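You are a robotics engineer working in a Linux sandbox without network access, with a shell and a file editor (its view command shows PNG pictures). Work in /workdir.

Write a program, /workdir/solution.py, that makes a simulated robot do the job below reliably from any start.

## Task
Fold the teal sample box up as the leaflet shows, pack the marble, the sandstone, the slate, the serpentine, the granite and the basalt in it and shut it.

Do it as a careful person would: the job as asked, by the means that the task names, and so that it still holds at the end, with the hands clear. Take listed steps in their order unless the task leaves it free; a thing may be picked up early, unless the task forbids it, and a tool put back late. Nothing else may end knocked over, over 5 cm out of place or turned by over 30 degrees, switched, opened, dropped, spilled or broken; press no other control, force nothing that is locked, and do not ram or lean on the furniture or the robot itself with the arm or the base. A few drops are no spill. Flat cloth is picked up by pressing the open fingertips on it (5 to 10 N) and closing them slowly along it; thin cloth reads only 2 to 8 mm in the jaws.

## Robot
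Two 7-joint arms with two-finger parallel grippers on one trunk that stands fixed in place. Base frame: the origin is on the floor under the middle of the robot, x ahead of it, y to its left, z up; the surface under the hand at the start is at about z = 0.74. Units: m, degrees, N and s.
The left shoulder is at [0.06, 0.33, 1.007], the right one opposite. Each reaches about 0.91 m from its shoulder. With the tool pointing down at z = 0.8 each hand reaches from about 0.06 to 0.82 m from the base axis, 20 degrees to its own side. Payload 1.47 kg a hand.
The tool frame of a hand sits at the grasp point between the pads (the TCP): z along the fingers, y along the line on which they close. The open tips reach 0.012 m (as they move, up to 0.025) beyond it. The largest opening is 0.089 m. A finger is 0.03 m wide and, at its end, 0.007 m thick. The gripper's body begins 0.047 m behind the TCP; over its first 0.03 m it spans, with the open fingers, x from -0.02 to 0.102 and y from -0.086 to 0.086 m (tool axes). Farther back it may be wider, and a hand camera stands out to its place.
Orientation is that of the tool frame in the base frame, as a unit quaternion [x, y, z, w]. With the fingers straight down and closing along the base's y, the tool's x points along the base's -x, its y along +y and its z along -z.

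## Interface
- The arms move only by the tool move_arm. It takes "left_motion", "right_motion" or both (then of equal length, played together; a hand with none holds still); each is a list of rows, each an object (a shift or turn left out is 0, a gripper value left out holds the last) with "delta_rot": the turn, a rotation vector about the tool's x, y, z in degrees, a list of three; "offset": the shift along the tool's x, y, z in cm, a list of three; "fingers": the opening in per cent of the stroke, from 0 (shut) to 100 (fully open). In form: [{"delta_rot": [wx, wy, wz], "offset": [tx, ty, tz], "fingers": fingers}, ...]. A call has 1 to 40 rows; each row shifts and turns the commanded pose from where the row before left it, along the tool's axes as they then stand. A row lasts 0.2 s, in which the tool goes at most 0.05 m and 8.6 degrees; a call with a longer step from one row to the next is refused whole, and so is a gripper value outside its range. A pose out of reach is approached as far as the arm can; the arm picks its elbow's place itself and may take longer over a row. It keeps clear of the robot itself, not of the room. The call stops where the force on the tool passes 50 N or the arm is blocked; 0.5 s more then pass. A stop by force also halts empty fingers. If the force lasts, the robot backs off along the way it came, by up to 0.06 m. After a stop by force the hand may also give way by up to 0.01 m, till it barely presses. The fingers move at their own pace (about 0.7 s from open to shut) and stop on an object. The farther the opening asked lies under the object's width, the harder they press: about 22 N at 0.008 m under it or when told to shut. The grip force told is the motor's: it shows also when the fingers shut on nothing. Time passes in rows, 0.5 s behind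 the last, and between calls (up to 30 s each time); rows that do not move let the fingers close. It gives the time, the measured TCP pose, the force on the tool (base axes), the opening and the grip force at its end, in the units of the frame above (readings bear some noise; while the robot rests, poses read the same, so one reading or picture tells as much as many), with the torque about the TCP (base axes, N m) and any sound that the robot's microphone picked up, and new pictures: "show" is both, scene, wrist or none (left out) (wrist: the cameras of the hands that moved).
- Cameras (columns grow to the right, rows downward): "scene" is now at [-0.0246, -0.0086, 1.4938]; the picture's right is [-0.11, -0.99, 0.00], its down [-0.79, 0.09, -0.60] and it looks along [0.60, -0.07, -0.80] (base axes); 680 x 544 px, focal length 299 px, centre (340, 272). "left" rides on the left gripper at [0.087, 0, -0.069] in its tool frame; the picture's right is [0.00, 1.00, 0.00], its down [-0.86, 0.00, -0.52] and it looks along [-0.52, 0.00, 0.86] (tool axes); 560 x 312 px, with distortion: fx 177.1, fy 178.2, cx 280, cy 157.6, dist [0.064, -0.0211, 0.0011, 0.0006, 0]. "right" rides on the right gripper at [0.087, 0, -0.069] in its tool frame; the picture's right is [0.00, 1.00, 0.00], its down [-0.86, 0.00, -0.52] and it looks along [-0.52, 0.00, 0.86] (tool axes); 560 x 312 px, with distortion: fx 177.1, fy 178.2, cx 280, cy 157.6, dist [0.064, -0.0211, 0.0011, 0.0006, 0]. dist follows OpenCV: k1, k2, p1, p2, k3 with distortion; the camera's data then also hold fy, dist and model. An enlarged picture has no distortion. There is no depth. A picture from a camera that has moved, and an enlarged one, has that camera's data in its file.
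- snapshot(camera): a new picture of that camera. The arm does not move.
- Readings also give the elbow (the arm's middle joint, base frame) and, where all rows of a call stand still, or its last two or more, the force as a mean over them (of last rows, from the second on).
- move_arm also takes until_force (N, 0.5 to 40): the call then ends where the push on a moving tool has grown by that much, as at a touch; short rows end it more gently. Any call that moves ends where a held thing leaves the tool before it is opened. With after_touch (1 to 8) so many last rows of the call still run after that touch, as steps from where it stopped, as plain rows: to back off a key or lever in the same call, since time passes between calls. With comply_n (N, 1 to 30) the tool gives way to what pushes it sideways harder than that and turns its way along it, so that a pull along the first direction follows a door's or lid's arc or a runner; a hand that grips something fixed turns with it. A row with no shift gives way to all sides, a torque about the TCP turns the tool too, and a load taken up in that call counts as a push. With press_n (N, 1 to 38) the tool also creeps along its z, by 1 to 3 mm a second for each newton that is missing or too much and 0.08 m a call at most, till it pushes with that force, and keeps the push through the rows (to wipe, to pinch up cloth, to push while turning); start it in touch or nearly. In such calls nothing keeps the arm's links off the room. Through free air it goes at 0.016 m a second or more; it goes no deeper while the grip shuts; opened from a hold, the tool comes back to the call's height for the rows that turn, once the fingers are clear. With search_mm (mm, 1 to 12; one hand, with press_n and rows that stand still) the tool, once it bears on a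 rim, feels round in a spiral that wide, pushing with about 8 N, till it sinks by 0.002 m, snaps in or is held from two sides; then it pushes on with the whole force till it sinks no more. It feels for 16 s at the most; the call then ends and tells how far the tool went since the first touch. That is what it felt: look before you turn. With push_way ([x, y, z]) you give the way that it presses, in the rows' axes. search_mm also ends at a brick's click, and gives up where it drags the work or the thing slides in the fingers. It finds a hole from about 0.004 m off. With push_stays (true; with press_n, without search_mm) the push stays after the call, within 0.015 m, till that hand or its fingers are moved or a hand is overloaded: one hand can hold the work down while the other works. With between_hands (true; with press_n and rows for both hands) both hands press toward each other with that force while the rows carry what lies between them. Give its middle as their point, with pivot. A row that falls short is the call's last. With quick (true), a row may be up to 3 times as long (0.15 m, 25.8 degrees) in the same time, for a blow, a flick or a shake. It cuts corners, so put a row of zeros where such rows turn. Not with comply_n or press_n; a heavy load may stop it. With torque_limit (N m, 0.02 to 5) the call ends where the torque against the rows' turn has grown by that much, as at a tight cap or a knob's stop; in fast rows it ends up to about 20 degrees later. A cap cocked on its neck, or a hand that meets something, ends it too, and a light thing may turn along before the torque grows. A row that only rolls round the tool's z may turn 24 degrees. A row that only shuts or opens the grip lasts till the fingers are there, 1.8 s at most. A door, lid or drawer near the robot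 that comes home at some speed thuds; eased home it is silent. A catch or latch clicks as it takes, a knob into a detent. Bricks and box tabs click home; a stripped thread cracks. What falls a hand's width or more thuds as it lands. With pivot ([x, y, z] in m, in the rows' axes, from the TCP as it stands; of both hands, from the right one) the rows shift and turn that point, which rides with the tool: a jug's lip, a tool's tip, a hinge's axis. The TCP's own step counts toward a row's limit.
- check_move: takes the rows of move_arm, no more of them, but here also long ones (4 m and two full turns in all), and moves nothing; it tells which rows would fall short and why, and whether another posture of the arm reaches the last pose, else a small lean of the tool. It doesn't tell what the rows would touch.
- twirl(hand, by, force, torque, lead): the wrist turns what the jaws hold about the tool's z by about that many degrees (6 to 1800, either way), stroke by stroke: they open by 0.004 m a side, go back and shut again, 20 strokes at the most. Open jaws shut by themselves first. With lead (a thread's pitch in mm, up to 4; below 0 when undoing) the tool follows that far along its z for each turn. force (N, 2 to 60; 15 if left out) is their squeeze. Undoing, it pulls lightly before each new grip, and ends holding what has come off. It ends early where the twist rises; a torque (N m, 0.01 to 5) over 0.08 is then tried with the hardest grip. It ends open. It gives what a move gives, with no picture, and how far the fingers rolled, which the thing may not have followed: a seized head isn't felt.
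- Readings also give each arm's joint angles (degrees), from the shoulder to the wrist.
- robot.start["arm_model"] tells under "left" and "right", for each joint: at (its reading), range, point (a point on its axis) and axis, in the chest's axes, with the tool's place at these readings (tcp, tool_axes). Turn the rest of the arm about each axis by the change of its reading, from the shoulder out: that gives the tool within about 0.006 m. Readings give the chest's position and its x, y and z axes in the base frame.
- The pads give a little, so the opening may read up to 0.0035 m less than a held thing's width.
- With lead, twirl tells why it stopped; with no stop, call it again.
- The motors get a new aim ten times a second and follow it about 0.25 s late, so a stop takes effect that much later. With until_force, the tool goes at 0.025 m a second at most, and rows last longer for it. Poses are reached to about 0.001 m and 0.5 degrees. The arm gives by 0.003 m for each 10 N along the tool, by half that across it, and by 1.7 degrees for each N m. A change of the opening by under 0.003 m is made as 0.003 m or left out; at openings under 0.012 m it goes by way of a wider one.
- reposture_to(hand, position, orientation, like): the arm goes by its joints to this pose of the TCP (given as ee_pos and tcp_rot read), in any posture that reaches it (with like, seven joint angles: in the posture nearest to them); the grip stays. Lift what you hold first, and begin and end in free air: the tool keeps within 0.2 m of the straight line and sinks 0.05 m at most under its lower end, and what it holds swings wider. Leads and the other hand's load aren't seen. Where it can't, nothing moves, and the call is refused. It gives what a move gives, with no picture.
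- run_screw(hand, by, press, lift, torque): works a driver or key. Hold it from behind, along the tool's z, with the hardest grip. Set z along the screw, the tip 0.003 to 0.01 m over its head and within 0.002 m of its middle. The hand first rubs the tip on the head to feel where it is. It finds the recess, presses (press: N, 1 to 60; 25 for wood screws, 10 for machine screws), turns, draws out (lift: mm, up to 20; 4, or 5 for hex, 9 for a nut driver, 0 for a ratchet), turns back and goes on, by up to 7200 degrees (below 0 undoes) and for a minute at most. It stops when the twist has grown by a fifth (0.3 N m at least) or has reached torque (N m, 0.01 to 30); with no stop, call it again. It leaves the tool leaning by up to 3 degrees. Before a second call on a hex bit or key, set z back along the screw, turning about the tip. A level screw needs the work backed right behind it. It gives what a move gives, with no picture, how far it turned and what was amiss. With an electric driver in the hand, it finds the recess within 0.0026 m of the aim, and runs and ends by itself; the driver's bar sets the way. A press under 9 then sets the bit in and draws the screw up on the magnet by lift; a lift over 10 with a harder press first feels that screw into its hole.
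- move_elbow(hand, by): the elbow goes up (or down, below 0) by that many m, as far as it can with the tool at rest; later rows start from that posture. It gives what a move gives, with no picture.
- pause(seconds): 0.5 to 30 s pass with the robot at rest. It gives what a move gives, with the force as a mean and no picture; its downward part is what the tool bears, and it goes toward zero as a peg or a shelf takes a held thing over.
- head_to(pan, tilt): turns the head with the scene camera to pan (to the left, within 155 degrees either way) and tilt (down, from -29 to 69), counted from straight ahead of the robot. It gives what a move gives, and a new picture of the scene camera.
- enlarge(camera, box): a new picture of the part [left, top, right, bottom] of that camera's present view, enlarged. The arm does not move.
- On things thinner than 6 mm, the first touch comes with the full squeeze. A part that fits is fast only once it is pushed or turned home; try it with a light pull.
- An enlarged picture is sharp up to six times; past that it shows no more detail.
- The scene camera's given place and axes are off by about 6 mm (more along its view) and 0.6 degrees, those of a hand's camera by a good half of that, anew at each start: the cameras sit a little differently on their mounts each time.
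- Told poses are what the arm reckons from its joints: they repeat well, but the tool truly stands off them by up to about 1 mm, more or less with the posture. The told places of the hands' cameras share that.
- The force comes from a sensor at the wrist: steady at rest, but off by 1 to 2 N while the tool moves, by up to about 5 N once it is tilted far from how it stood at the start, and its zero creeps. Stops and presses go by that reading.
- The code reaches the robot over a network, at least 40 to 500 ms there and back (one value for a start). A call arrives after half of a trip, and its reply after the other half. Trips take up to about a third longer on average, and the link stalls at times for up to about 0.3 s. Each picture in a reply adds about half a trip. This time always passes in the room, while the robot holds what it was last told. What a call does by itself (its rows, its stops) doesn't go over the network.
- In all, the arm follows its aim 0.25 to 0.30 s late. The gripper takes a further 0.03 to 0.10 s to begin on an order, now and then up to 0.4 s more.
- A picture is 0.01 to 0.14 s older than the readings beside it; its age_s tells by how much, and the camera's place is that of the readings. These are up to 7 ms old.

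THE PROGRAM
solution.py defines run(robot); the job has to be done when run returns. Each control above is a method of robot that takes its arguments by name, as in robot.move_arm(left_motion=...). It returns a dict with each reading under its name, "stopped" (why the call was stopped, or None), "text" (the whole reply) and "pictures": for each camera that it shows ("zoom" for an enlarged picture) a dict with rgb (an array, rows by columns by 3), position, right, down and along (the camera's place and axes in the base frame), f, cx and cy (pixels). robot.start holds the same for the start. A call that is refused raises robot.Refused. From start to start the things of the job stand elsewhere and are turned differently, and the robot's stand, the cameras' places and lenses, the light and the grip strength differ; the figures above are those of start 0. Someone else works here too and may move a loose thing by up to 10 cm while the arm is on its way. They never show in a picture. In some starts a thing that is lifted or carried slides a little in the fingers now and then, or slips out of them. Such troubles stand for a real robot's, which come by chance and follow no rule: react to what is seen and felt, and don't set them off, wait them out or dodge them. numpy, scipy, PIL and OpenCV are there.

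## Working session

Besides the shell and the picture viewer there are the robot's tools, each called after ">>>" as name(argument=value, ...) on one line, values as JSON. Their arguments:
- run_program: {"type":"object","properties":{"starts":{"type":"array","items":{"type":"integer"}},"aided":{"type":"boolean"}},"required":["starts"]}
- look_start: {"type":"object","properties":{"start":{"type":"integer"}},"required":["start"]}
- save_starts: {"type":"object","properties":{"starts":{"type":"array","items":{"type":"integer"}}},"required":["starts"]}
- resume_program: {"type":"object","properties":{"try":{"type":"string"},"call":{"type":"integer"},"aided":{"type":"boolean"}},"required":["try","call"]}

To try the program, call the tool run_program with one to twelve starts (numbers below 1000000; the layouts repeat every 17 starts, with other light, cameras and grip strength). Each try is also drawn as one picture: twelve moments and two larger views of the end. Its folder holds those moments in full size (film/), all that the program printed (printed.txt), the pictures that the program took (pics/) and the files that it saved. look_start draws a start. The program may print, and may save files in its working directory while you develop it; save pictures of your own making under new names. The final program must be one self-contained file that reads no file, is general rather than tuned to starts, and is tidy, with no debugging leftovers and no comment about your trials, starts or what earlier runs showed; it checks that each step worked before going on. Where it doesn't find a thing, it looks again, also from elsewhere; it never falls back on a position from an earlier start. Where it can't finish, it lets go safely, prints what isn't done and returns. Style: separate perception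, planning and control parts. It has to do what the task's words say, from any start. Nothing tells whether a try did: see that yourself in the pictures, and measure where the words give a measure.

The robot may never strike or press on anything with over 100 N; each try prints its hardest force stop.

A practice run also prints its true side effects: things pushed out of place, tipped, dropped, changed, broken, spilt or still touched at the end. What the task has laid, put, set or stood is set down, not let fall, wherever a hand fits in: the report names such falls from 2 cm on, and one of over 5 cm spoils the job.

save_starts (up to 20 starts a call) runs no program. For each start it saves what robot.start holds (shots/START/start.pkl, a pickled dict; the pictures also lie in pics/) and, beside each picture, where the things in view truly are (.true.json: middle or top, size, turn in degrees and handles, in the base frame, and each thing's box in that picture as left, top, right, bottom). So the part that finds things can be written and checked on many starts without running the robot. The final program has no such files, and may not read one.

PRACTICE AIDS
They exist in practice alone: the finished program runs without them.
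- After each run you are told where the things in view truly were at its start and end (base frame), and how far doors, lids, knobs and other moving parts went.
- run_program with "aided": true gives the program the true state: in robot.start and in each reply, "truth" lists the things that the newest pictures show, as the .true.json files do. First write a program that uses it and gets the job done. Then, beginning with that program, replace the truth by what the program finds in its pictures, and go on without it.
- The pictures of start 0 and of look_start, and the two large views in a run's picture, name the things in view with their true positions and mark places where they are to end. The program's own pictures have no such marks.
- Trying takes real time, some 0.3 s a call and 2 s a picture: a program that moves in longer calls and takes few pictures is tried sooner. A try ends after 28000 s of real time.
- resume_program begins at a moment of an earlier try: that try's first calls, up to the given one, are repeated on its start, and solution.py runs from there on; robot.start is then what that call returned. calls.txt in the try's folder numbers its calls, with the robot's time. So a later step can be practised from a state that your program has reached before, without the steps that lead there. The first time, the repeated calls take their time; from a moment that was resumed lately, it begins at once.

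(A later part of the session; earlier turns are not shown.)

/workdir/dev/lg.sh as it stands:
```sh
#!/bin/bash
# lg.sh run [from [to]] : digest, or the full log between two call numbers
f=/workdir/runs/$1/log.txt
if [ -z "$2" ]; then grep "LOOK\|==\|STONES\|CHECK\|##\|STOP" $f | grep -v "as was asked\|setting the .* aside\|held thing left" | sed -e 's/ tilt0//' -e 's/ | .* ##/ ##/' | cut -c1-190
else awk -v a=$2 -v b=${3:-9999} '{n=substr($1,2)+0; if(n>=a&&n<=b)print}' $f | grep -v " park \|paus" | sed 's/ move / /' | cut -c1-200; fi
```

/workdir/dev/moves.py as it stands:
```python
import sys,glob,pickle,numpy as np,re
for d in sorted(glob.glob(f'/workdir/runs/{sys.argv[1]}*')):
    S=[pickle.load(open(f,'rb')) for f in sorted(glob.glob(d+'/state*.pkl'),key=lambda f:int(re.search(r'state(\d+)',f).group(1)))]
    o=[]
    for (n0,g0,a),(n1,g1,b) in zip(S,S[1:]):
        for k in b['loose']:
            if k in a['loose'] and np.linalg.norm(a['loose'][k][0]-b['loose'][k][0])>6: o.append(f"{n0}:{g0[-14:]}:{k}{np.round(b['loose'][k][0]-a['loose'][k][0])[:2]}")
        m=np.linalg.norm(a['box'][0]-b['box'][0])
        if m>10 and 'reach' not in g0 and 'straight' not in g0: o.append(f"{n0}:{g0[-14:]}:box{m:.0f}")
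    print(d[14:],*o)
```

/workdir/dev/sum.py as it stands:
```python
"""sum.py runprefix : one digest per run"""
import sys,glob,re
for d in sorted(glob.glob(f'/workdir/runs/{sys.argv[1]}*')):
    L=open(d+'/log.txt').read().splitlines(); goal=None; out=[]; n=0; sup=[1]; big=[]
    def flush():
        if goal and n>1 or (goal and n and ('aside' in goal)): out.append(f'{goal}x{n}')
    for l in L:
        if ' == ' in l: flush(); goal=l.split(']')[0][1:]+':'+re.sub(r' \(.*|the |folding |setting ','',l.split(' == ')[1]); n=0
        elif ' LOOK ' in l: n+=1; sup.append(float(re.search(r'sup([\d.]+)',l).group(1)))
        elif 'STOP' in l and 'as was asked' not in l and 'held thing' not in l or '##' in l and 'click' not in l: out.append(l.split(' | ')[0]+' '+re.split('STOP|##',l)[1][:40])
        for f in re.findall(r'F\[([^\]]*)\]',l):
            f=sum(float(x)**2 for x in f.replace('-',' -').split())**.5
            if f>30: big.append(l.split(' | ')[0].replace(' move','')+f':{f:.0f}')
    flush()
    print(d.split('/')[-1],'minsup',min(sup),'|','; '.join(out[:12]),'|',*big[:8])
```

>>> run_program(starts=[19,20,24,30,27,32,33,29,28,23])

```text
start 19: the program ran to its end; ended at 977 s after 453 calls; force stops 0; side effects: none; picture: runs/058_start19/film.png
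truly, at the start (base frame, m): teal sample box middle [0.507, 0.028, 0.741], turned -85.0 degrees; marble middle [0.475, 0.372, 0.75], turned -152.0 degrees; teal sample box inside top [0.508, 0.028, 0.743], turned -85.0 degrees; sandstone middle [0.598, -0.197, 0.75], turned 48.0 degrees; slate middle [0.421, -0.238, 0.75], turned -178.0 degrees; serpentine middle [0.575, 0.303, 0.75], turned -68.0 degrees; granite middle [0.406, 0.227, 0.75], turned -142.0 degrees; basalt middle [0.37, -0.324, 0.75], turned 112.0 degrees; teal sample box right front ear middle [0.427, -0.117, 0.741], turned to -0.0 degrees (shut 90.0, open 0.0); teal sample box right side middle [0.52, -0.109, 0.741], turned to 0.0 degrees (shut 90.0, open 0.0); teal sample box left back ear middle [0.585, 0.173, 0.741], turned to 0.0 degrees (shut 90.0, open 0.0); teal sample box left lid wing middle [0.676, 0.17, 0.741], turned to 0.0 degrees (shut 90.0, open 0.0); teal sample box right back ear middle [0.611, -0.1, 0.741], turned to 0.0 degrees (shut 90.0, open 0.0); teal sample box left side middle [0.494, 0.165, 0.741], turned to 0.0 degrees (shut 90.0, open 0.0); teal sample box front wall middle [0.415, 0.019, 0.741], turned to -0.0 degrees (shut 90.0, open 0.0); teal sample box wall top middle [0.386, 0.017, 0.741], turned to -0.0 degrees (shut 90.0, open 0.0)
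truly, at the end (base frame, m): teal sample box inside top [0.475, -0.031, 0.743], turned -90.0 degrees; teal sample box right side middle [0.473, -0.142, 0.767], turned to 89.2 degrees (shut 90.0, open 0.0); teal sample box right lid wing middle [0.476, -0.138, 0.774], turned to 87.8 degrees (shut 90.0, open 0.0)
truly, parts that move: teal sample box right front ear turns from 90 (shut) to 0 (open) degrees: -0 at the start, -28.2 to 161.8 on the way, 89.6 at the end; teal sample box right side turns from 90 (shut) to 0 (open) degrees: 0 at the start, 0 to 147 on the way, 89.2 at the end; teal sample box left back ear turns from 90 (shut) to 0 (open) degrees: 0 at the start, -28.6 to 161.5 on the way, 91.2 at the end; teal sample box left lid wing turns from 90 (shut) to 0 (open) degrees: 0 at the start, -0.1 to 106.8 on the way, 87.9 at the end; teal sample box right back ear turns from 90 (shut) to 0 (open) degrees: 0 at the start, -28.2 to 162.4 on the way, 91.3 at the end; teal sample box left side turns from 90 (shut) to 0 (open) degrees: 0 at the start, 0 to 147.1 on the way, 89.5 at the end; teal sample box front wall turns from 90 (shut) to 0 (open) degrees: -0 at the start, -0 to 90.8 on the way, 89.4 at the end; teal sample box wall top turns from 90 (shut) to 0 (open) degrees: -0 at the start, -0 to 98.9 on the way, 89 at the end
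DONE [453] LOOK (472.6,-29.7,741.3,-0.1) sup0.80 fw=88 wt=84 iw=93 bw=88 lid=92 tf=89 ls=91 lfe=92 lbe=93 lw=87 rs=89 rfe=92 rbe=93 rw=87

start 20: the program ran to its end; ended at 927 s after 439 calls; force stops 0; side effects: none; picture: runs/058_start20/film.png
truly, at the start (base frame, m): teal sample box middle [0.55, -0.016, 0.741], turned -80.0 degrees; marble middle [0.542, 0.211, 0.75], turned 50.0 degrees; teal sample box inside top [0.551, -0.016, 0.743], turned -80.0 degrees; sandstone middle [0.568, -0.279, 0.75], turned 89.0 degrees; slate middle [0.466, -0.366, 0.75], turned 45.0 degrees; serpentine middle [0.596, 0.357, 0.75], turned -20.0 degrees; granite middle [0.694, 0.213, 0.75], turned 170.0 degrees; basalt middle [0.577, -0.384, 0.75], turned -92.0 degrees; teal sample box left front ear middle [0.434, 0.102, 0.741], turned to -0.0 degrees (shut 90.0, open 0.0); teal sample box left side middle [0.525, 0.119, 0.741], turned to 0.0 degrees (shut 90.0, open 0.0); teal sample box front wall middle [0.459, -0.032, 0.741], turned to -0.0 degrees (shut 90.0, open 0.0); teal sample box wall top middle [0.43, -0.038, 0.741], turned to -0.0 degrees (shut 90.0, open 0.0); teal sample box inner wall middle [0.402, -0.043, 0.741], turned to -0.0 degrees (shut 90.0, open 0.0); teal sample box left back ear middle [0.615, 0.135, 0.741], turned to 0.0 degrees (shut 90.0, open 0.0); teal sample box right side middle [0.574, -0.151, 0.741], turned to 0.0 degrees (shut 90.0, open 0.0); teal sample box right front ear middle [0.483, -0.167, 0.741], turned to -0.0 degrees (shut 90.0, open 0.0)
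truly, at the end (base frame, m): teal sample box inside top [0.476, -0.027, 0.743], turned -91.0 degrees; teal sample box right side middle [0.473, -0.139, 0.767], turned to 89.2 degrees (shut 90.0, open 0.0); teal sample box right lid wing middle [0.476, -0.135, 0.773], turned to 87.8 degrees (shut 90.0, open 0.0)
truly, parts that move: teal sample box left front ear turns from 90 (shut) to 0 (open) degrees: -0 at the start, -33.1 to 161.2 on the way, 89.6 at the end; teal sample box left side turns from 90 (shut) to 0 (open) degrees: 0 at the start, 0 to 148.1 on the way, 89.6 at the end; teal sample box front wall turns from 90 (shut) to 0 (open) degrees: -0 at the start, -0 to 91.1 on the way, 89.4 at the end; teal sample box wall top turns from 90 (shut) to 0 (open) degrees: -0 at the start, -0 to 96.6 on the way, 87.4 at the end; teal sample box inner wall turns from 90 (shut) to 0 (open) degrees: -0 at the start, -0 to 103.6 on the way, 91.8 at the end; teal sample box left back ear turns from 90 (shut) to 0 (open) degrees: 0 at the start, -33.1 to 161.6 on the way, 89.6 at the end; teal sample box right side turns from 90 (shut) to 0 (open) degrees: 0 at the start, 0 to 146.6 on the way, 89.2 at the end; teal sample box right front ear turns from 90 (shut) to 0 (open) degrees: -0 at the start, -27.9 to 161.1 on the way, 89.6 at the end
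DONE [439] LOOK (473.2,-25.8,739.7,-0.7) sup0.47 fw=90 wt=84 iw=93 bw=87 lid=92 tf=89 ls=91 lfe=91 lbe=93 lw=88 rs=92 rfe=91 rbe=92 rw=88

start 24: the program ran to its end; ended at 1064 s after 497 calls; force stops 0; side effects: none; picture: runs/058_start24/film.png
truly, at the start (base frame, m): teal sample box middle [0.479, -0.009, 0.741], turned -67.0 degrees; marble middle [0.395, 0.29, 0.75], turned 121.0 degrees; teal sample box inside top [0.48, -0.008, 0.743], turned -67.0 degrees; sandstone middle [0.756, -0.144, 0.75], turned 30.0 degrees; slate middle [0.439, -0.364, 0.75], turned -16.0 degrees; serpentine middle [0.472, 0.42, 0.75], turned -9.0 degrees; granite middle [0.593, 0.247, 0.75], turned 106.0 degrees; basalt middle [0.572, -0.196, 0.75], turned -111.0 degrees; teal sample box right front ear middle [0.446, -0.171, 0.741], turned to -0.0 degrees (shut 90.0, open 0.0); teal sample box right side middle [0.531, -0.136, 0.741], turned to 0.0 degrees (shut 90.0, open 0.0); teal sample box left lid wing middle [0.598, 0.177, 0.741], turned to 0.0 degrees (shut 90.0, open 0.0); teal sample box left back ear middle [0.511, 0.153, 0.741], turned to 0.0 degrees (shut 90.0, open 0.0); teal sample box right back ear middle [0.616, -0.1, 0.741], turned to 0.0 degrees (shut 90.0, open 0.0); teal sample box front wall middle [0.393, -0.045, 0.741], turned to -0.0 degrees (shut 90.0, open 0.0); teal sample box wall top middle [0.367, -0.056, 0.741], turned to -0.0 degrees (shut 90.0, open 0.0); teal sample box inner wall middle [0.341, -0.067, 0.741], turned to -0.0 degrees (shut 90.0, open 0.0)
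truly, at the end (base frame, m): teal sample box middle [0.475, -0.03, 0.741], turned -90.0 degrees; marble middle [0.501, 0.03, 0.753], turned 90.0 degrees; teal sample box inside top [0.476, -0.03, 0.743], turned -90.0 degrees; sandstone middle [0.499, -0.09, 0.753], turned -90.0 degrees; slate middle [0.453, -0.091, 0.753], turned -90.0 degrees; serpentine middle [0.453, 0.03, 0.753], turned -90.0 degrees; granite middle [0.445, -0.03, 0.753], turned -89.0 degrees; teal sample box right side middle [0.475, -0.141, 0.767], turned to 89.7 degrees (shut 90.0, open 0.0); teal sample box right lid wing middle [0.479, -0.137, 0.773], turned to 87.9 degrees (shut 90.0, open 0.0); teal sample box right front ear middle [0.411, -0.112, 0.767], turned to 89.6 degrees (shut 90.0, open 0.0)
truly, parts that move: teal sample box right front ear turns from 90 (shut) to 0 (open) degrees: -0 at the start, -27.9 to 161.1 on the way, 89.6 at the end; teal sample box right side turns from 90 (shut) to 0 (open) degrees: 0 at the start, 0 to 146.8 on the way, 89.7 at the end; teal sample box left lid wing turns from 90 (shut) to 0 (open) degrees: 0 at the start, 0 to 107.5 on the way, 88 at the end; teal sample box left back ear turns from 90 (shut) to 0 (open) degrees: 0 at the start, -50.1 to 158.6 on the way, 90.6 at the end; teal sample box right back ear turns from 90 (shut) to 0 (open) degrees: 0 at the start, -27.9 to 162.2 on the way, 90.7 at the end; teal sample box front wall turns from 90 (shut) to 0 (open) degrees: -0 at the start, -0 to 91.1 on the way, 89.4 at the end; teal sample box wall top turns from 90 (shut) to 0 (open) degrees: -0 at the start, -0 to 97.1 on the way, 87.7 at the end; teal sample box inner wall turns from 90 (shut) to 0 (open) degrees: -0 at the start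, -0 to 108.9 on the way, 91.5 at the end
Not done: shutting the lid (4 tries failed). Not packed: none. The box is not shut.

start 30: the program ran to its end; ended at 944 s after 447 calls; force stops 0; side effects: none; picture: runs/058_start30/film.png
truly, at the start (base frame, m): teal sample box middle [0.515, 0.058, 0.741], turned -84.0 degrees; marble middle [0.424, 0.327, 0.75], turned -15.0 degrees; teal sample box inside top [0.517, 0.058, 0.743], turned -84.0 degrees; sandstone middle [0.824, -0.178, 0.75], turned 90.0 degrees; slate middle [0.532, -0.205, 0.75], turned 9.0 degrees; serpentine middle [0.628, 0.412, 0.75], turned 5.0 degrees; granite middle [0.547, 0.36, 0.75], turned 32.0 degrees; basalt middle [0.638, -0.15, 0.75], turned -177.0 degrees; teal sample box left side middle [0.502, 0.194, 0.741], turned to 0.0 degrees (shut 90.0, open 0.0); teal sample box left front ear middle [0.41, 0.185, 0.741], turned to -0.0 degrees (shut 90.0, open 0.0); teal sample box left back ear middle [0.593, 0.203, 0.741], turned to 0.0 degrees (shut 90.0, open 0.0); teal sample box left lid wing middle [0.684, 0.201, 0.741], turned to 0.0 degrees (shut 90.0, open 0.0); teal sample box front wall middle [0.423, 0.049, 0.741], turned to -0.0 degrees (shut 90.0, open 0.0); teal sample box back wall middle [0.607, 0.067, 0.741], turned to -0.0 degrees (shut 90.0, open 0.0); teal sample box wall top middle [0.394, 0.046, 0.741], turned to -0.0 degrees (shut 90.0, open 0.0); teal sample box inner wall middle [0.366, 0.043, 0.741], turned to -0.0 degrees (shut 90.0, open 0.0)
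truly, at the end (base frame, m): teal sample box middle [0.474, -0.029, 0.741], turned -90.0 degrees; teal sample box inside top [0.476, -0.029, 0.743], turned -90.0 degrees; teal sample box right side middle [0.474, -0.141, 0.767], turned to 89.3 degrees (shut 90.0, open 0.0); teal sample box right lid wing middle [0.476, -0.137, 0.774], turned to 87.8 degrees (shut 90.0, open 0.0)
truly, parts that move: teal sample box left side turns from 90 (shut) to 0 (open) degrees: 0 at the start, 0 to 147.1 on the way, 90 at the end; teal sample box left front ear turns from 90 (shut) to 0 (open) degrees: -0 at the start, -29 to 162.8 on the way, 89.6 at the end; teal sample box left back ear turns from 90 (shut) to 0 (open) degrees: 0 at the start, -29 to 162.2 on the way, 91.4 at the end; teal sample box left lid wing turns from 90 (shut) to 0 (open) degrees: 0 at the start, 0 to 107.7 on the way, 88 at the end; teal sample box front wall turns from 90 (shut) to 0 (open) degrees: -0 at the start, -0 to 91 on the way, 89.4 at the end; teal sample box back wall turns from 90 (shut) to 0 (open) degrees: -0 at the start, -1.2 to 90.5 on the way, 89.8 at the end; teal sample box wall top turns from 90 (shut) to 0 (open) degrees: -0 at the start, -0 to 97.7 on the way, 87 at the end; teal sample box inner wall turns from 90 (shut) to 0 (open) degrees: -0 at the start, -0 to 108.9 on the way, 92.2 at the end
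DONE [447] LOOK (474.2,-28.7,739.7,-0.0) sup0.79 fw=88 wt=84 iw=93 bw=90 lid=90 tf=89 ls=92 lfe=92 lbe=93 lw=89 rs=89 rfe=91 rbe=93 rw=88

start 27: the program ran to its end; ended at 970 s after 438 calls; force stops 0; side effects: none; picture: runs/058_start27/film.png
truly, at the start (base frame, m): teal sample box middle [0.573, -0.006, 0.741], turned -93.0 degrees; marble middle [0.453, 0.228, 0.75], turned 84.0 degrees; teal sample box inside top [0.575, -0.006, 0.743], turned -93.0 degrees; sandstone middle [0.628, -0.248, 0.75], turned -113.0 degrees; slate middle [0.462, -0.376, 0.75], turned -156.0 degrees; serpentine middle [0.696, 0.191, 0.75], turned 54.0 degrees; granite middle [0.621, 0.291, 0.75], turned -174.0 degrees; basalt middle [0.503, -0.243, 0.75], turned 60.0 degrees; teal sample box left front ear middle [0.487, 0.135, 0.741], turned to -0.0 degrees (shut 90.0, open 0.0); teal sample box left side middle [0.579, 0.131, 0.741], turned to 0.0 degrees (shut 90.0, open 0.0); teal sample box right front ear middle [0.474, -0.138, 0.741], turned to -0.0 degrees (shut 90.0, open 0.0); teal sample box inner wall middle [0.424, 0.001, 0.741], turned to -0.0 degrees (shut 90.0, open 0.0); teal sample box wall top middle [0.452, 0.0, 0.741], turned to -0.0 degrees (shut 90.0, open 0.0); teal sample box front wall middle [0.481, -0.001, 0.741], turned to -0.0 degrees (shut 90.0, open 0.0); teal sample box right side middle [0.567, -0.143, 0.741], turned to 0.0 degrees (shut 90.0, open 0.0); teal sample box left back ear middle [0.671, 0.127, 0.741], turned to 0.0 degrees (shut 90.0, open 0.0)
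truly, at the end (base frame, m): teal sample box middle [0.475, -0.03, 0.741], turned -90.0 degrees; teal sample box inside top [0.477, -0.03, 0.743], turned -90.0 degrees; teal sample box right side middle [0.476, -0.141, 0.767], turned to 89.6 degrees (shut 90.0, open 0.0); teal sample box right lid wing middle [0.478, -0.137, 0.773], turned to 87.9 degrees (shut 90.0, open 0.0)
truly, parts that move: teal sample box left front ear turns from 90 (shut) to 0 (open) degrees: -0 at the start, -25.3 to 162.2 on the way, 89.6 at the end; teal sample box left side turns from 90 (shut) to 0 (open) degrees: 0 at the start, 0 to 145.4 on the way, 89.8 at the end; teal sample box right front ear turns from 90 (shut) to 0 (open) degrees: -0 at the start, -26.8 to 160.1 on the way, 89.6 at the end; teal sample box inner wall turns from 90 (shut) to 0 (open) degrees: -0 at the start, -0 to 109 on the way, 91.2 at the end; teal sample box wall top turns from 90 (shut) to 0 (open) degrees: -0 at the start, -0 to 96.9 on the way, 88 at the end; teal sample box front wall turns from 90 (shut) to 0 (open) degrees: -0 at the start, -0 to 91.1 on the way, 89.4 at the end; teal sample box right side turns from 90 (shut) to 0 (open) degrees: 0 at the start, 0 to 145.9 on the way, 89.6 at the end; teal sample box left back ear turns from 90 (shut) to 0 (open) degrees: 0 at the start, -25.3 to 159.1 on the way, 90.4 at the end
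DONE [438] LOOK (475.5,-30.1,740.0,0.5) sup0.84 fw=89 wt=84 iw=93 bw=89 lid=90 tf=89 ls=91 lfe=92 lbe=92 lw=88 rs=91 rfe=91 rbe=94 rw=88

start 32: the program ran to its end; ended at 930 s after 434 calls; force stops 0; side effects: none; picture: runs/058_start32/film.png
truly, at the start (base frame, m): teal sample box middle [0.576, -0.007, 0.741], turned -116.0 degrees; marble middle [0.542, 0.341, 0.75], turned 28.0 degrees; teal sample box inside top [0.578, -0.008, 0.743], turned -116.0 degrees; sandstone middle [0.652, -0.303, 0.75], turned -174.0 degrees; slate middle [0.427, -0.223, 0.75], turned 45.0 degrees; serpentine middle [0.543, 0.263, 0.75], turned 18.0 degrees; granite middle [0.422, 0.408, 0.75], turned 118.0 degrees; basalt middle [0.542, -0.236, 0.75], turned 44.0 degrees; teal sample box inner wall middle [0.442, 0.059, 0.741], turned to -0.0 degrees (shut 90.0, open 0.0); teal sample box left front ear middle [0.553, 0.157, 0.741], turned to -0.0 degrees (shut 90.0, open 0.0); teal sample box wall top middle [0.468, 0.046, 0.741], turned to -0.0 degrees (shut 90.0, open 0.0); teal sample box right front ear middle [0.433, -0.09, 0.741], turned to -0.0 degrees (shut 90.0, open 0.0); teal sample box front wall middle [0.494, 0.034, 0.741], turned to -0.0 degrees (shut 90.0, open 0.0); teal sample box right side middle [0.516, -0.13, 0.741], turned to 0.0 degrees (shut 90.0, open 0.0); teal sample box right back ear middle [0.599, -0.17, 0.741], turned to 0.0 degrees (shut 90.0, open 0.0); teal sample box left side middle [0.637, 0.116, 0.741], turned to 0.0 degrees (shut 90.0, open 0.0)
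truly, at the end (base frame, m): teal sample box inside top [0.474, -0.03, 0.743], turned -90.0 degrees; teal sample box right side middle [0.472, -0.142, 0.767], turned to 90.1 degrees (shut 90.0, open 0.0); teal sample box right lid wing middle [0.475, -0.138, 0.774], turned to 88.0 degrees (shut 90.0, open 0.0)
truly, parts that move: teal sample box inner wall turns from 90 (shut) to 0 (open) degrees: -0 at the start, -0 to 109.2 on the way, 93.5 at the end; teal sample box left front ear turns from 90 (shut) to 0 (open) degrees: -0 at the start, -24.1 to 160.8 on the way, 89.6 at the end; teal sample box wall top turns from 90 (shut) to 0 (open) degrees: -0 at the start, -0 to 92.9 on the way, 85.6 at the end; teal sample box right front ear turns from 90 (shut) to 0 (open) degrees: -0 at the start, -27.9 to 159.7 on the way, 89.6 at the end; teal sample box front wall turns from 90 (shut) to 0 (open) degrees: -0 at the start, -0 to 91.1 on the way, 89.4 at the end; teal sample box right side turns from 90 (shut) to 0 (open) degrees: 0 at the start, 0 to 146.7 on the way, 90.1 at the end; teal sample box right back ear turns from 90 (shut) to 0 (open) degrees: 0 at the start, -27.9 to 159.9 on the way, 90.3 at the end; teal sample box left side turns from 90 (shut) to 0 (open) degrees: 0 at the start, 0 to 145 on the way, 90.1 at the end
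DONE [434] LOOK (471.1,-29.7,739.7,-0.1) sup0.53 fw=91 wt=84 iw=93 bw=87 lid=93 tf=89 ls=91 lfe=91 lbe=92 lw=88 rs=91 rfe=90 rbe=93 rw=89

start 33: the program ran to its end; ended at 259 s after 117 calls; force stops 0; side effects: none; picture: runs/058_start33/film.png
truly, at the start (base frame, m): teal sample box middle [0.442, -0.01, 0.741], turned -90.0 degrees; marble middle [0.394, 0.269, 0.75], turned 0.0 degrees; teal sample box inside top [0.444, -0.01, 0.743], turned -90.0 degrees; sandstone middle [0.713, -0.221, 0.75], turned -168.0 degrees; slate middle [0.626, -0.343, 0.75], turned -116.0 degrees; serpentine middle [0.66, 0.198, 0.75], turned -76.0 degrees; granite middle [0.51, 0.231, 0.75], turned -142.0 degrees; basalt middle [0.519, -0.364, 0.75], turned -151.0 degrees; teal sample box left side middle [0.441, 0.127, 0.741], turned to 0.0 degrees (shut 90.0, open 0.0); teal sample box left front ear middle [0.349, 0.126, 0.741], turned to -0.0 degrees (shut 90.0, open 0.0); teal sample box left back ear middle [0.533, 0.127, 0.741], turned to 0.0 degrees (shut 90.0, open 0.0); teal sample box right side middle [0.443, -0.147, 0.741], turned to 0.0 degrees (shut 90.0, open 0.0); teal sample box right front ear middle [0.35, -0.148, 0.741], turned to -0.0 degrees (shut 90.0, open 0.0); teal sample box front wall middle [0.35, -0.011, 0.741], turned to -0.0 degrees (shut 90.0, open 0.0); teal sample box left lid wing middle [0.624, 0.117, 0.741], turned to 0.0 degrees (shut 90.0, open 0.0); teal sample box back wall middle [0.534, -0.01, 0.741], turned to -0.0 degrees (shut 90.0, open 0.0)
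truly, at the end (base frame, m): teal sample box middle [0.445, -0.011, 0.741], turned -90.0 degrees; marble middle [0.394, 0.269, 0.75], turned 0.0 degrees; teal sample box inside top [0.447, -0.011, 0.743], turned -90.0 degrees; sandstone middle [0.713, -0.221, 0.75], turned -168.0 degrees; slate middle [0.626, -0.343, 0.75], turned -116.0 degrees; serpentine middle [0.66, 0.198, 0.75], turned -76.0 degrees; granite middle [0.51, 0.231, 0.75], turned -142.0 degrees; basalt middle [0.519, -0.364, 0.75], turned -151.0 degrees; teal sample box right front ear middle [0.353, -0.148, 0.742], turned to 0.0 degrees (shut 90.0, open 0.0); teal sample box right side middle [0.446, -0.148, 0.742], turned to 0.2 degrees (shut 90.0, open 0.0); teal sample box left front ear middle [0.352, 0.126, 0.742], turned to 0.0 degrees (shut 90.0, open 0.0); teal sample box left side middle [0.445, 0.127, 0.742], turned to 0.1 degrees (shut 90.0, open 0.0); teal sample box right back ear middle [0.537, -0.147, 0.742], turned to 0.0 degrees (shut 90.0, open 0.0)
truly, parts that move: teal sample box left side turns from 90 (shut) to 0 (open) degrees: 0 at the start, 0 to 0.1 on the way, 0.1 at the end; teal sample box left front ear turns from 90 (shut) to 0 (open) degrees: -0 at the start, -0 to -0 on the way, 0 at the end; teal sample box left back ear turns from 90 (shut) to 0 (open) degrees: 0 at the start, 0 to 0.1 on the way, 0.1 at the end; teal sample box right side turns from 90 (shut) to 0 (open) degrees: 0 at the start, 0 to 0.2 on the way, 0.2 at the end; teal sample box right front ear turns from 90 (shut) to 0 (open) degrees: -0 at the start, -0 to -0 on the way, 0 at the end; teal sample box front wall turns from 90 (shut) to 0 (open) degrees: -0 at the start, -0 to -0 on the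 way, 0 at the end; teal sample box left lid wing turns from 90 (shut) to 0 (open) degrees: 0 at the start, 0 to 0 on the way, 0 at the end; teal sample box back wall turns from 90 (shut) to 0 (open) degrees: -0 at the start, -0 to 0.1 on the way, 0 at the end
Not done: folding the right side (4 tries failed). Not packed: marble, sandstone, slate, serpentine, granite, basalt. The box is not shut.

start 29: the program ran to its end; ended at 984 s after 461 calls; force stops 0; side effects: none; picture: runs/058_start29/film.png
truly, at the start (base frame, m): teal sample box middle [0.587, 0.066, 0.741], turned -115.0 degrees; marble middle [0.441, 0.395, 0.75], turned -144.0 degrees; teal sample box inside top [0.589, 0.066, 0.743], turned -115.0 degrees; sandstone middle [0.627, -0.171, 0.75], turned 90.0 degrees; slate middle [0.746, -0.181, 0.75], turned 57.0 degrees; serpentine middle [0.668, 0.344, 0.75], turned 31.0 degrees; granite middle [0.557, 0.351, 0.75], turned 158.0 degrees; basalt middle [0.516, -0.247, 0.75], turned 128.0 degrees; teal sample box right side middle [0.529, -0.058, 0.741], turned to 0.0 degrees (shut 90.0, open 0.0); teal sample box right back ear middle [0.612, -0.097, 0.741], turned to 0.0 degrees (shut 90.0, open 0.0); teal sample box right front ear middle [0.445, -0.018, 0.741], turned to -0.0 degrees (shut 90.0, open 0.0); teal sample box right lid wing middle [0.698, -0.125, 0.741], turned to 0.0 degrees (shut 90.0, open 0.0); teal sample box back wall middle [0.671, 0.027, 0.741], turned to -0.0 degrees (shut 90.0, open 0.0); teal sample box front wall middle [0.504, 0.106, 0.741], turned to -0.0 degrees (shut 90.0, open 0.0); teal sample box inner wall middle [0.452, 0.13, 0.741], turned to -0.0 degrees (shut 90.0, open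 0.0); teal sample box wall top middle [0.478, 0.118, 0.741], turned to -0.0 degrees (shut 90.0, open 0.0)
truly, at the end (base frame, m): teal sample box inside top [0.478, -0.029, 0.743], turned -90.0 degrees; teal sample box right side middle [0.477, -0.14, 0.767], turned to 89.2 degrees (shut 90.0, open 0.0); teal sample box right lid wing middle [0.478, -0.136, 0.774], turned to 87.8 degrees (shut 90.0, open 0.0)
truly, parts that move: teal sample box right side turns from 90 (shut) to 0 (open) degrees: 0 at the start, 0 to 149.7 on the way, 89.2 at the end; teal sample box right back ear turns from 90 (shut) to 0 (open) degrees: 0 at the start, -40 to 161.5 on the way, 90.5 at the end; teal sample box right front ear turns from 90 (shut) to 0 (open) degrees: -0 at the start, -40.1 to 161.9 on the way, 89.6 at the end; teal sample box right lid wing turns from 90 (shut) to 0 (open) degrees: 0 at the start, 0 to 108.2 on the way, 87.8 at the end; teal sample box back wall turns from 90 (shut) to 0 (open) degrees: -0 at the start, -1.1 to 90.5 on the way, 90.2 at the end; teal sample box front wall turns from 90 (shut) to 0 (open) degrees: -0 at the start, -0 to 91.1 on the way, 89.5 at the end; teal sample box inner wall turns from 90 (shut) to 0 (open) degrees: -0 at the start, -0 to 109.2 on the way, 94.9 at the end; teal sample box wall top turns from 90 (shut) to 0 (open) degrees: -0 at the start, -0 to 90.4 on the way, 84.3 at the end
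DONE [461] LOOK (475.3,-28.6,739.4,0.1) sup0.82 fw=89 wt=84 iw=93 bw=90 lid=91 tf=89 ls=91 lfe=92 lbe=92 lw=88 rs=91 rfe=92 rbe=94 rw=87

start 28: the program ran to its end; ended at 971 s after 419 calls; force stops 0; side effects: none; picture: runs/058_start28/film.png
truly, at the start (base frame, m): teal sample box middle [0.544, -0.064, 0.741], turned -119.0 degrees; marble middle [0.479, 0.24, 0.75], turned 34.0 degrees; teal sample box inside top [0.545, -0.065, 0.743], turned -119.0 degrees; sandstone middle [0.453, -0.313, 0.75], turned 160.0 degrees; slate middle [0.37, -0.245, 0.75], turned 158.0 degrees; serpentine middle [0.532, 0.163, 0.75], turned -85.0 degrees; granite middle [0.488, 0.344, 0.75], turned 25.0 degrees; basalt middle [0.579, -0.305, 0.75], turned 109.0 degrees; teal sample box right side middle [0.478, -0.184, 0.741], turned to 0.0 degrees (shut 90.0, open 0.0); teal sample box right front ear middle [0.397, -0.14, 0.741], turned to -0.0 degrees (shut 90.0, open 0.0); teal sample box right back ear middle [0.558, -0.228, 0.741], turned to 0.0 degrees (shut 90.0, open 0.0); teal sample box inner wall middle [0.413, 0.008, 0.741], turned to -0.0 degrees (shut 90.0, open 0.0); teal sample box right lid wing middle [0.643, -0.262, 0.741], turned to 0.0 degrees (shut 90.0, open 0.0); teal sample box wall top middle [0.438, -0.006, 0.741], turned to -0.0 degrees (shut 90.0, open 0.0); teal sample box left front ear middle [0.529, 0.101, 0.741], turned to -0.0 degrees (shut 90.0, open 0.0); teal sample box front wall middle [0.463, -0.02, 0.741], turned to -0.0 degrees (shut 90.0, open 0.0)
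truly, at the end (base frame, m): teal sample box inside top [0.453, -0.061, 0.743], turned -90.0 degrees; teal sample box right side middle [0.452, -0.172, 0.767], turned to 89.8 degrees (shut 90.0, open 0.0); teal sample box right lid wing middle [0.455, -0.169, 0.773], turned to 87.9 degrees (shut 90.0, open 0.0)
truly, parts that move: teal sample box right side turns from 90 (shut) to 0 (open) degrees: 0 at the start, 0 to 146.8 on the way, 89.8 at the end; teal sample box right front ear turns from 90 (shut) to 0 (open) degrees: -0 at the start, -27.9 to 160.2 on the way, 89.6 at the end; teal sample box right back ear turns from 90 (shut) to 0 (open) degrees: 0 at the start, -27.9 to 159.4 on the way, 90.2 at the end; teal sample box inner wall turns from 90 (shut) to 0 (open) degrees: -0 at the start, -0 to 109.3 on the way, 91.8 at the end; teal sample box right lid wing turns from 90 (shut) to 0 (open) degrees: 0 at the start, 0 to 108.7 on the way, 87.9 at the end; teal sample box wall top turns from 90 (shut) to 0 (open) degrees: -0 at the start, -0 to 96.3 on the way, 87.4 at the end; teal sample box left front ear turns from 90 (shut) to 0 (open) degrees: -0 at the start, -24 to 160.9 on the way, 89.6 at the end; teal sample box front wall turns from 90 (shut) to 0 (open) degrees: -0 at the start, -0 to 91.1 on the way, 89.4 at the end
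DONE [419] LOOK (450.9,-61.1,738.5,0.1) sup0.64 fw=90 wt=84 iw=93 bw=88 lid=93 tf=89 ls=91 lfe=90 lbe=92 lw=88 rs=92 rfe=91 rbe=92 rw=94

start 23: the program ran to its end; ended at 1156 s after 473 calls; force stops 0; side effects: none; picture: runs/058_start23/film.png
truly, at the start (base frame, m): teal sample box middle [0.499, 0.056, 0.741], turned -112.0 degrees; marble middle [0.685, 0.369, 0.75], turned 49.0 degrees; teal sample box inside top [0.5, 0.055, 0.743], turned -112.0 degrees; sandstone middle [0.627, -0.195, 0.75], turned 146.0 degrees; slate middle [0.535, -0.19, 0.75], turned 77.0 degrees; serpentine middle [0.713, 0.273, 0.75], turned 23.0 degrees; granite middle [0.58, 0.314, 0.75], turned 89.0 degrees; basalt middle [0.378, -0.168, 0.75], turned 85.0 degrees; teal sample box left front ear middle [0.463, 0.217, 0.741], turned to -0.0 degrees (shut 90.0, open 0.0); teal sample box right side middle [0.448, -0.072, 0.741], turned to 0.0 degrees (shut 90.0, open 0.0); teal sample box right back ear middle [0.533, -0.105, 0.741], turned to 0.0 degrees (shut 90.0, open 0.0); teal sample box left side middle [0.549, 0.183, 0.741], turned to 0.0 degrees (shut 90.0, open 0.0); teal sample box right front ear middle [0.362, -0.038, 0.741], turned to -0.0 degrees (shut 90.0, open 0.0); teal sample box right lid wing middle [0.622, -0.129, 0.741], turned to 0.0 degrees (shut 90.0, open 0.0); teal sample box front wall middle [0.413, 0.09, 0.741], turned to -0.0 degrees (shut 90.0, open 0.0); teal sample box wall top middle [0.386, 0.1, 0.741], turned to -0.0 degrees (shut 90.0, open 0.0)
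truly, at the end (base frame, m): teal sample box middle [0.466, -0.03, 0.741], turned -90.0 degrees; teal sample box inside top [0.468, -0.03, 0.743], turned -90.0 degrees; teal sample box right side middle [0.466, -0.141, 0.767], turned to 89.3 degrees (shut 90.0, open 0.0); teal sample box right lid wing middle [0.47, -0.137, 0.774], turned to 87.9 degrees (shut 90.0, open 0.0)
truly, parts that move: teal sample box left front ear turns from 90 (shut) to 0 (open) degrees: -0 at the start, -27 to 161.7 on the way, 89.6 at the end; teal sample box right side turns from 90 (shut) to 0 (open) degrees: 0 at the start, 0 to 148.9 on the way, 89.3 at the end; teal sample box right back ear turns from 90 (shut) to 0 (open) degrees: 0 at the start, -36.9 to 161.2 on the way, 89.4 at the end; teal sample box left side turns from 90 (shut) to 0 (open) degrees: 0 at the start, 0 to 146 on the way, 90.4 at the end; teal sample box right front ear turns from 90 (shut) to 0 (open) degrees: -0 at the start, -36.9 to 162.4 on the way, 89.6 at the end; teal sample box right lid wing turns from 90 (shut) to 0 (open) degrees: 0 at the start, 0 to 108.4 on the way, 87.9 at the end; teal sample box front wall turns from 90 (shut) to 0 (open) degrees: -0 at the start, -0 to 91 on the way, 89.4 at the end; teal sample box wall top turns from 90 (shut) to 0 (open) degrees: -0 at the start, -0 to 98.1 on the way, 87.7 at the end
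DONE [473] LOOK (465.2,-31.5,740.3,-0.0) sup0.60 fw=89 wt=84 iw=93 bw=87 lid=93 tf=89 ls=92 lfe=93 lbe=92 lw=88 rs=91 rfe=93 rbe=94 rw=91
```

```bash
cd /workdir && python3 dev/sum.py 058; python3 dev/moves.py 058; dev/lg.sh 058_start33 28 62 | cut -c1-140; n=$(grep "== shutting" runs/058_start24/log.txt | cut -d']' -f1 | tr -d '['); grep "LOOK\|==" runs/058_start24/log.txt | tail -13 | cut -c1-170;  dev/lg.sh 058_start24 $n $((n+18)) | cut -c1-140
```

```text
058_start19 minsup 0.77 | 117:front wallx2; 406:shutting lidx2 |
058_start20 minsup 0.75 | 392:shutting lidx2 |
058_start23 minsup 0.74 | 215:sandstone asidex1; 233:slate asidex1; 427:shutting lidx2 |
058_start24 minsup 0.81 | 54:left sidex2; 227:sandstone asidex1; 420:shutting lidx4 |
058_start27 minsup 0.9 | 215:serpentine asidex1 |
058_start28 minsup 0.84 |  |
058_start29 minsup 0.91 | 29:right sidex2; 240:slate asidex1 |
058_start30 minsup 0.79 | 225:sandstone asidex1 |
058_start32 minsup 0.8 | 117:front wallx2 |
058_start33 minsup 0.94 | 29:right sidex4 |
058_start19
058_start20
058_start23 215:andstone aside:sandstone[  -1. -102.] 233:he slate aside:slate[-21. -61.]
058_start24 227:andstone aside:sandstone[-60. -80.]
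058_start27 215:rpentine aside:serpentine[  1. 181.]
058_start28
058_start29 240:he slate aside:slate[ -39. -101.]
058_start30 225:andstone aside:sandstone[-118.  -60.]
058_start32
058_start33
[29] STONES marb[394. 270.] sand[ 711.7 -221. ] slat[ 625.3 -343. ] serp[660.3 199.1] gran[509.4 233.1] basa[ 518.8 -364.2]
[29] == folding the right side (27s)
[30] approach | l13 [ 1.3 44.3 60.5] F[ 0.2 -0.1  0. ] g0.0 | r13 [  -0.7 -183.    59.9] F[0.3 0.1 0.2] g0.0
[32] fold_side | l11 [ 1.4 46.1  9.3] F[ 0.1 -0.1 -0.1] g0.0 | r11 [  -0.3 -183.5    9.4] F[ 0.   0.2 -0.2] g0.0
[33] bear | l8 [ 2.4 45.1  4.1] F[-7.1  6.  23.4] g0.0
[34] fold_side | l7 [ 2.4 45.1  4.2] F[-1.9  0.6 22.5] g0.0
[35] fold_side | r2 [  -0.9 -183.3    4.4] F[-0.3  0.1 -0.3] g0.0
[36] fold_side | r5 [  -0.7 -183.3   -0.5] F[ 0.4 -0.  -0.1] g0.0 STOP stopped in row 5 (right hand): the force on the tool changed by as mu
[37] lift_edge | r2 [   0.3 -180.7   -0.7] F[ 0.3 -0.8  1.4] g0.0
[38] bear | r7 [  -0.1 -177.8   -0.5] F[ -0.5 -11.    2.3] g0.0
[39] lift_edge | r16 [   0.2 -150.4   28.4] F[ 0.1 -0.1 -0.4] g0.0
[40] lift_edge | r8 [   0.4 -190.    28.5] F[ 0.1  0.3 -0.2] g0.0
[41] fold_side | r25 [  -0.4 -127.6   36.7] F[ 0.2  0.3 -0.2] g0.0
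[42] fold_side | r13 [  0.1 -90.   19.5] F[ 0.1 -0.  -0.1] g0.0
[44] fold_side | r11 [  -0.7 -154.6   41.6] F[ 0.2  0.2 -0.1] g0.0
[45] rise | l3 [-1.3 49.3 86.8] F[ 0.2 -0.1 -0.5] g0.0
[52] LOOK (442.4,-9.1,740.3,0.2) sup0.94 rs=16 rfe=-6 rbe=-7
[54] STONES marb[394. 270.] sand[ 711.7 -221. ] slat[ 625.3 -343. ] serp[660.3 199.1] gran[509.4 233.1] basa[ 518.8 -364.2]
[55] approach | l13 [ 0.2 43.5 60.2] F[ 0.1 -0.5  0. ] g0.0 | r13 [   0.7 -182.2   60.7] F[ 0.   0.1 -0.1] g0.0
[57] fold_side | l11 [ 0.9 44.9  9.1] F[-0.  -0.1  0.1] g0.0 | r11 [   0.3 -183.1    9.3] F[ 0.3  0.2 -0.1] g0.0
[58] bear | l8 [ 2.  44.1  4.2] F[-6.6  3.6 20.7] g0.0
[59] fold_side | l7 [ 2.1 44.1  4.3] F[-1.7  0.8 20.8] g0.0
[60] fold_side | r2 [  -0.7 -182.8    5.1] F[ 0.1  0.1 -0.1] g0.0
[61] fold_side | r5 [  -0.3 -183.    -0.5] F[ 0.   0.3 -0.1] g0.0 STOP stopped in row 5 (right hand): the force on the tool changed by as mu
[62] fold_side | r21 [   0.6 -128.2   37.5] F[ 0.3  0.4 -0.1] g0.0
[366] == setting the box straight (427s)
[379] LOOK (479.9,-29.8,739.6,0.2) sup0.91 fw=89 wt=84 iw=93 bw=38 ls=90 lfe=92 lbe=91 rs=90 rfe=93 rbe=93
[379] == folding the left wing and the right wing (438s)
[394] LOOK (478.2,-30.4,739.6,0.5) sup0.90 fw=89 wt=84 iw=93 bw=40 ls=90 lfe=92 lbe=91 lw=60 rs=90 rfe=93 rbe=93 rw=61
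[394] == folding the tuck flap (459s)
[406] LOOK (476.5,-30.2,739.6,0.3) sup0.90 fw=89 wt=84 iw=93 bw=45 tf=66 ls=90 lfe=92 lbe=91 lw=60 rs=90 rfe=93 rbe=93 rw=61
[406] == lowering the wings into the box (479s)
[420] LOOK (474.9,-30.5,739.6,0.2) sup0.85 fw=89 wt=84 iw=93 bw=91 lid=56 tf=66 ls=90 lfe=92 lbe=91 lw=88 rs=90 rfe=93 rbe=93 rw=61
[420] == shutting the lid (501s)
[440] LOOK (475.2,-30.8,739.6,0.2) sup0.81 fw=89 wt=84 iw=93 bw=90 lid=60 tf=89 ls=91 lfe=92 lbe=91 lw=89 rs=92 rfe=93 rbe=93 rw=61
[459] LOOK (475.2,-30.9,739.6,0.2) sup0.82 fw=90 wt=84 iw=93 bw=90 lid=60 tf=92 ls=91 lfe=92 lbe=91 lw=90 rs=92 rfe=93 rbe=93 rw=61
[478] LOOK (475.2,-30.9,739.6,0.2) sup0.82 fw=90 wt=84 iw=93 bw=90 lid=60 tf=92 ls=91 lfe=92 lbe=91 lw=90 rs=92 rfe=93 rbe=93 rw=61
[497] LOOK (475.2,-30.8,739.6,0.2) sup0.82 fw=90 wt=84 iw=93 bw=89 lid=60 tf=92 ls=91 lfe=92 lbe=91 lw=90 rs=92 rfe=93 rbe=93 rw=61
[420] LOOK (474.9,-30.5,739.6,0.2) sup0.85 fw=89 wt=84 iw=93 bw=91 lid=56 tf=66 ls=90 lfe=92 lbe=91 lw=88 rs=90 rfe=93 rbe=93 rw=61
[420] == shutting the lid (501s)
[421] approach | l13 [105.4  19.6 150.3] F[ 0.1 -0.   0.1] g0.0
[423] shut_lid | l26 [105.1  10.9  25.5] F[ 0.4 -0.2  0.3] g0.0
[424] shut_lid | l4 [85.5 11.  26. ] F[0.3 0.1 0.1] g0.0
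[425] approach | r13 [-33.1  -9.3 164.7] F[ 0.6 -0.3 -0.1] g49.9
[426] shut_lid | r11 [-32.6 -10.2 112.5] F[ 0.6 -0.4 -0.1] g49.9
[427] shut_lid | r17 [-37.6  -9.5  69.4] F[-1.6  0.   0.5] g34.6 STOP stopped in row 17 (right hand): the held thing left the tool; the comm
[428] shut_lid | r1 [-36.9  -9.4  69.6] F[-3.5  0.9  0. ] g33.9
[429] shut_lid | r12 [-53.7  -9.6  53.7] F[ 0.4 -1.   2.8] g62.4
[431] rise | r3 [-54.2 -10.4 151.6] F[ 0.2 -0.3 -0.3] g62.4
[432] shut_lid | l8 [106.1  20.8 151.3] F[ 0.3 -0.2 -0.3] g0.0
```

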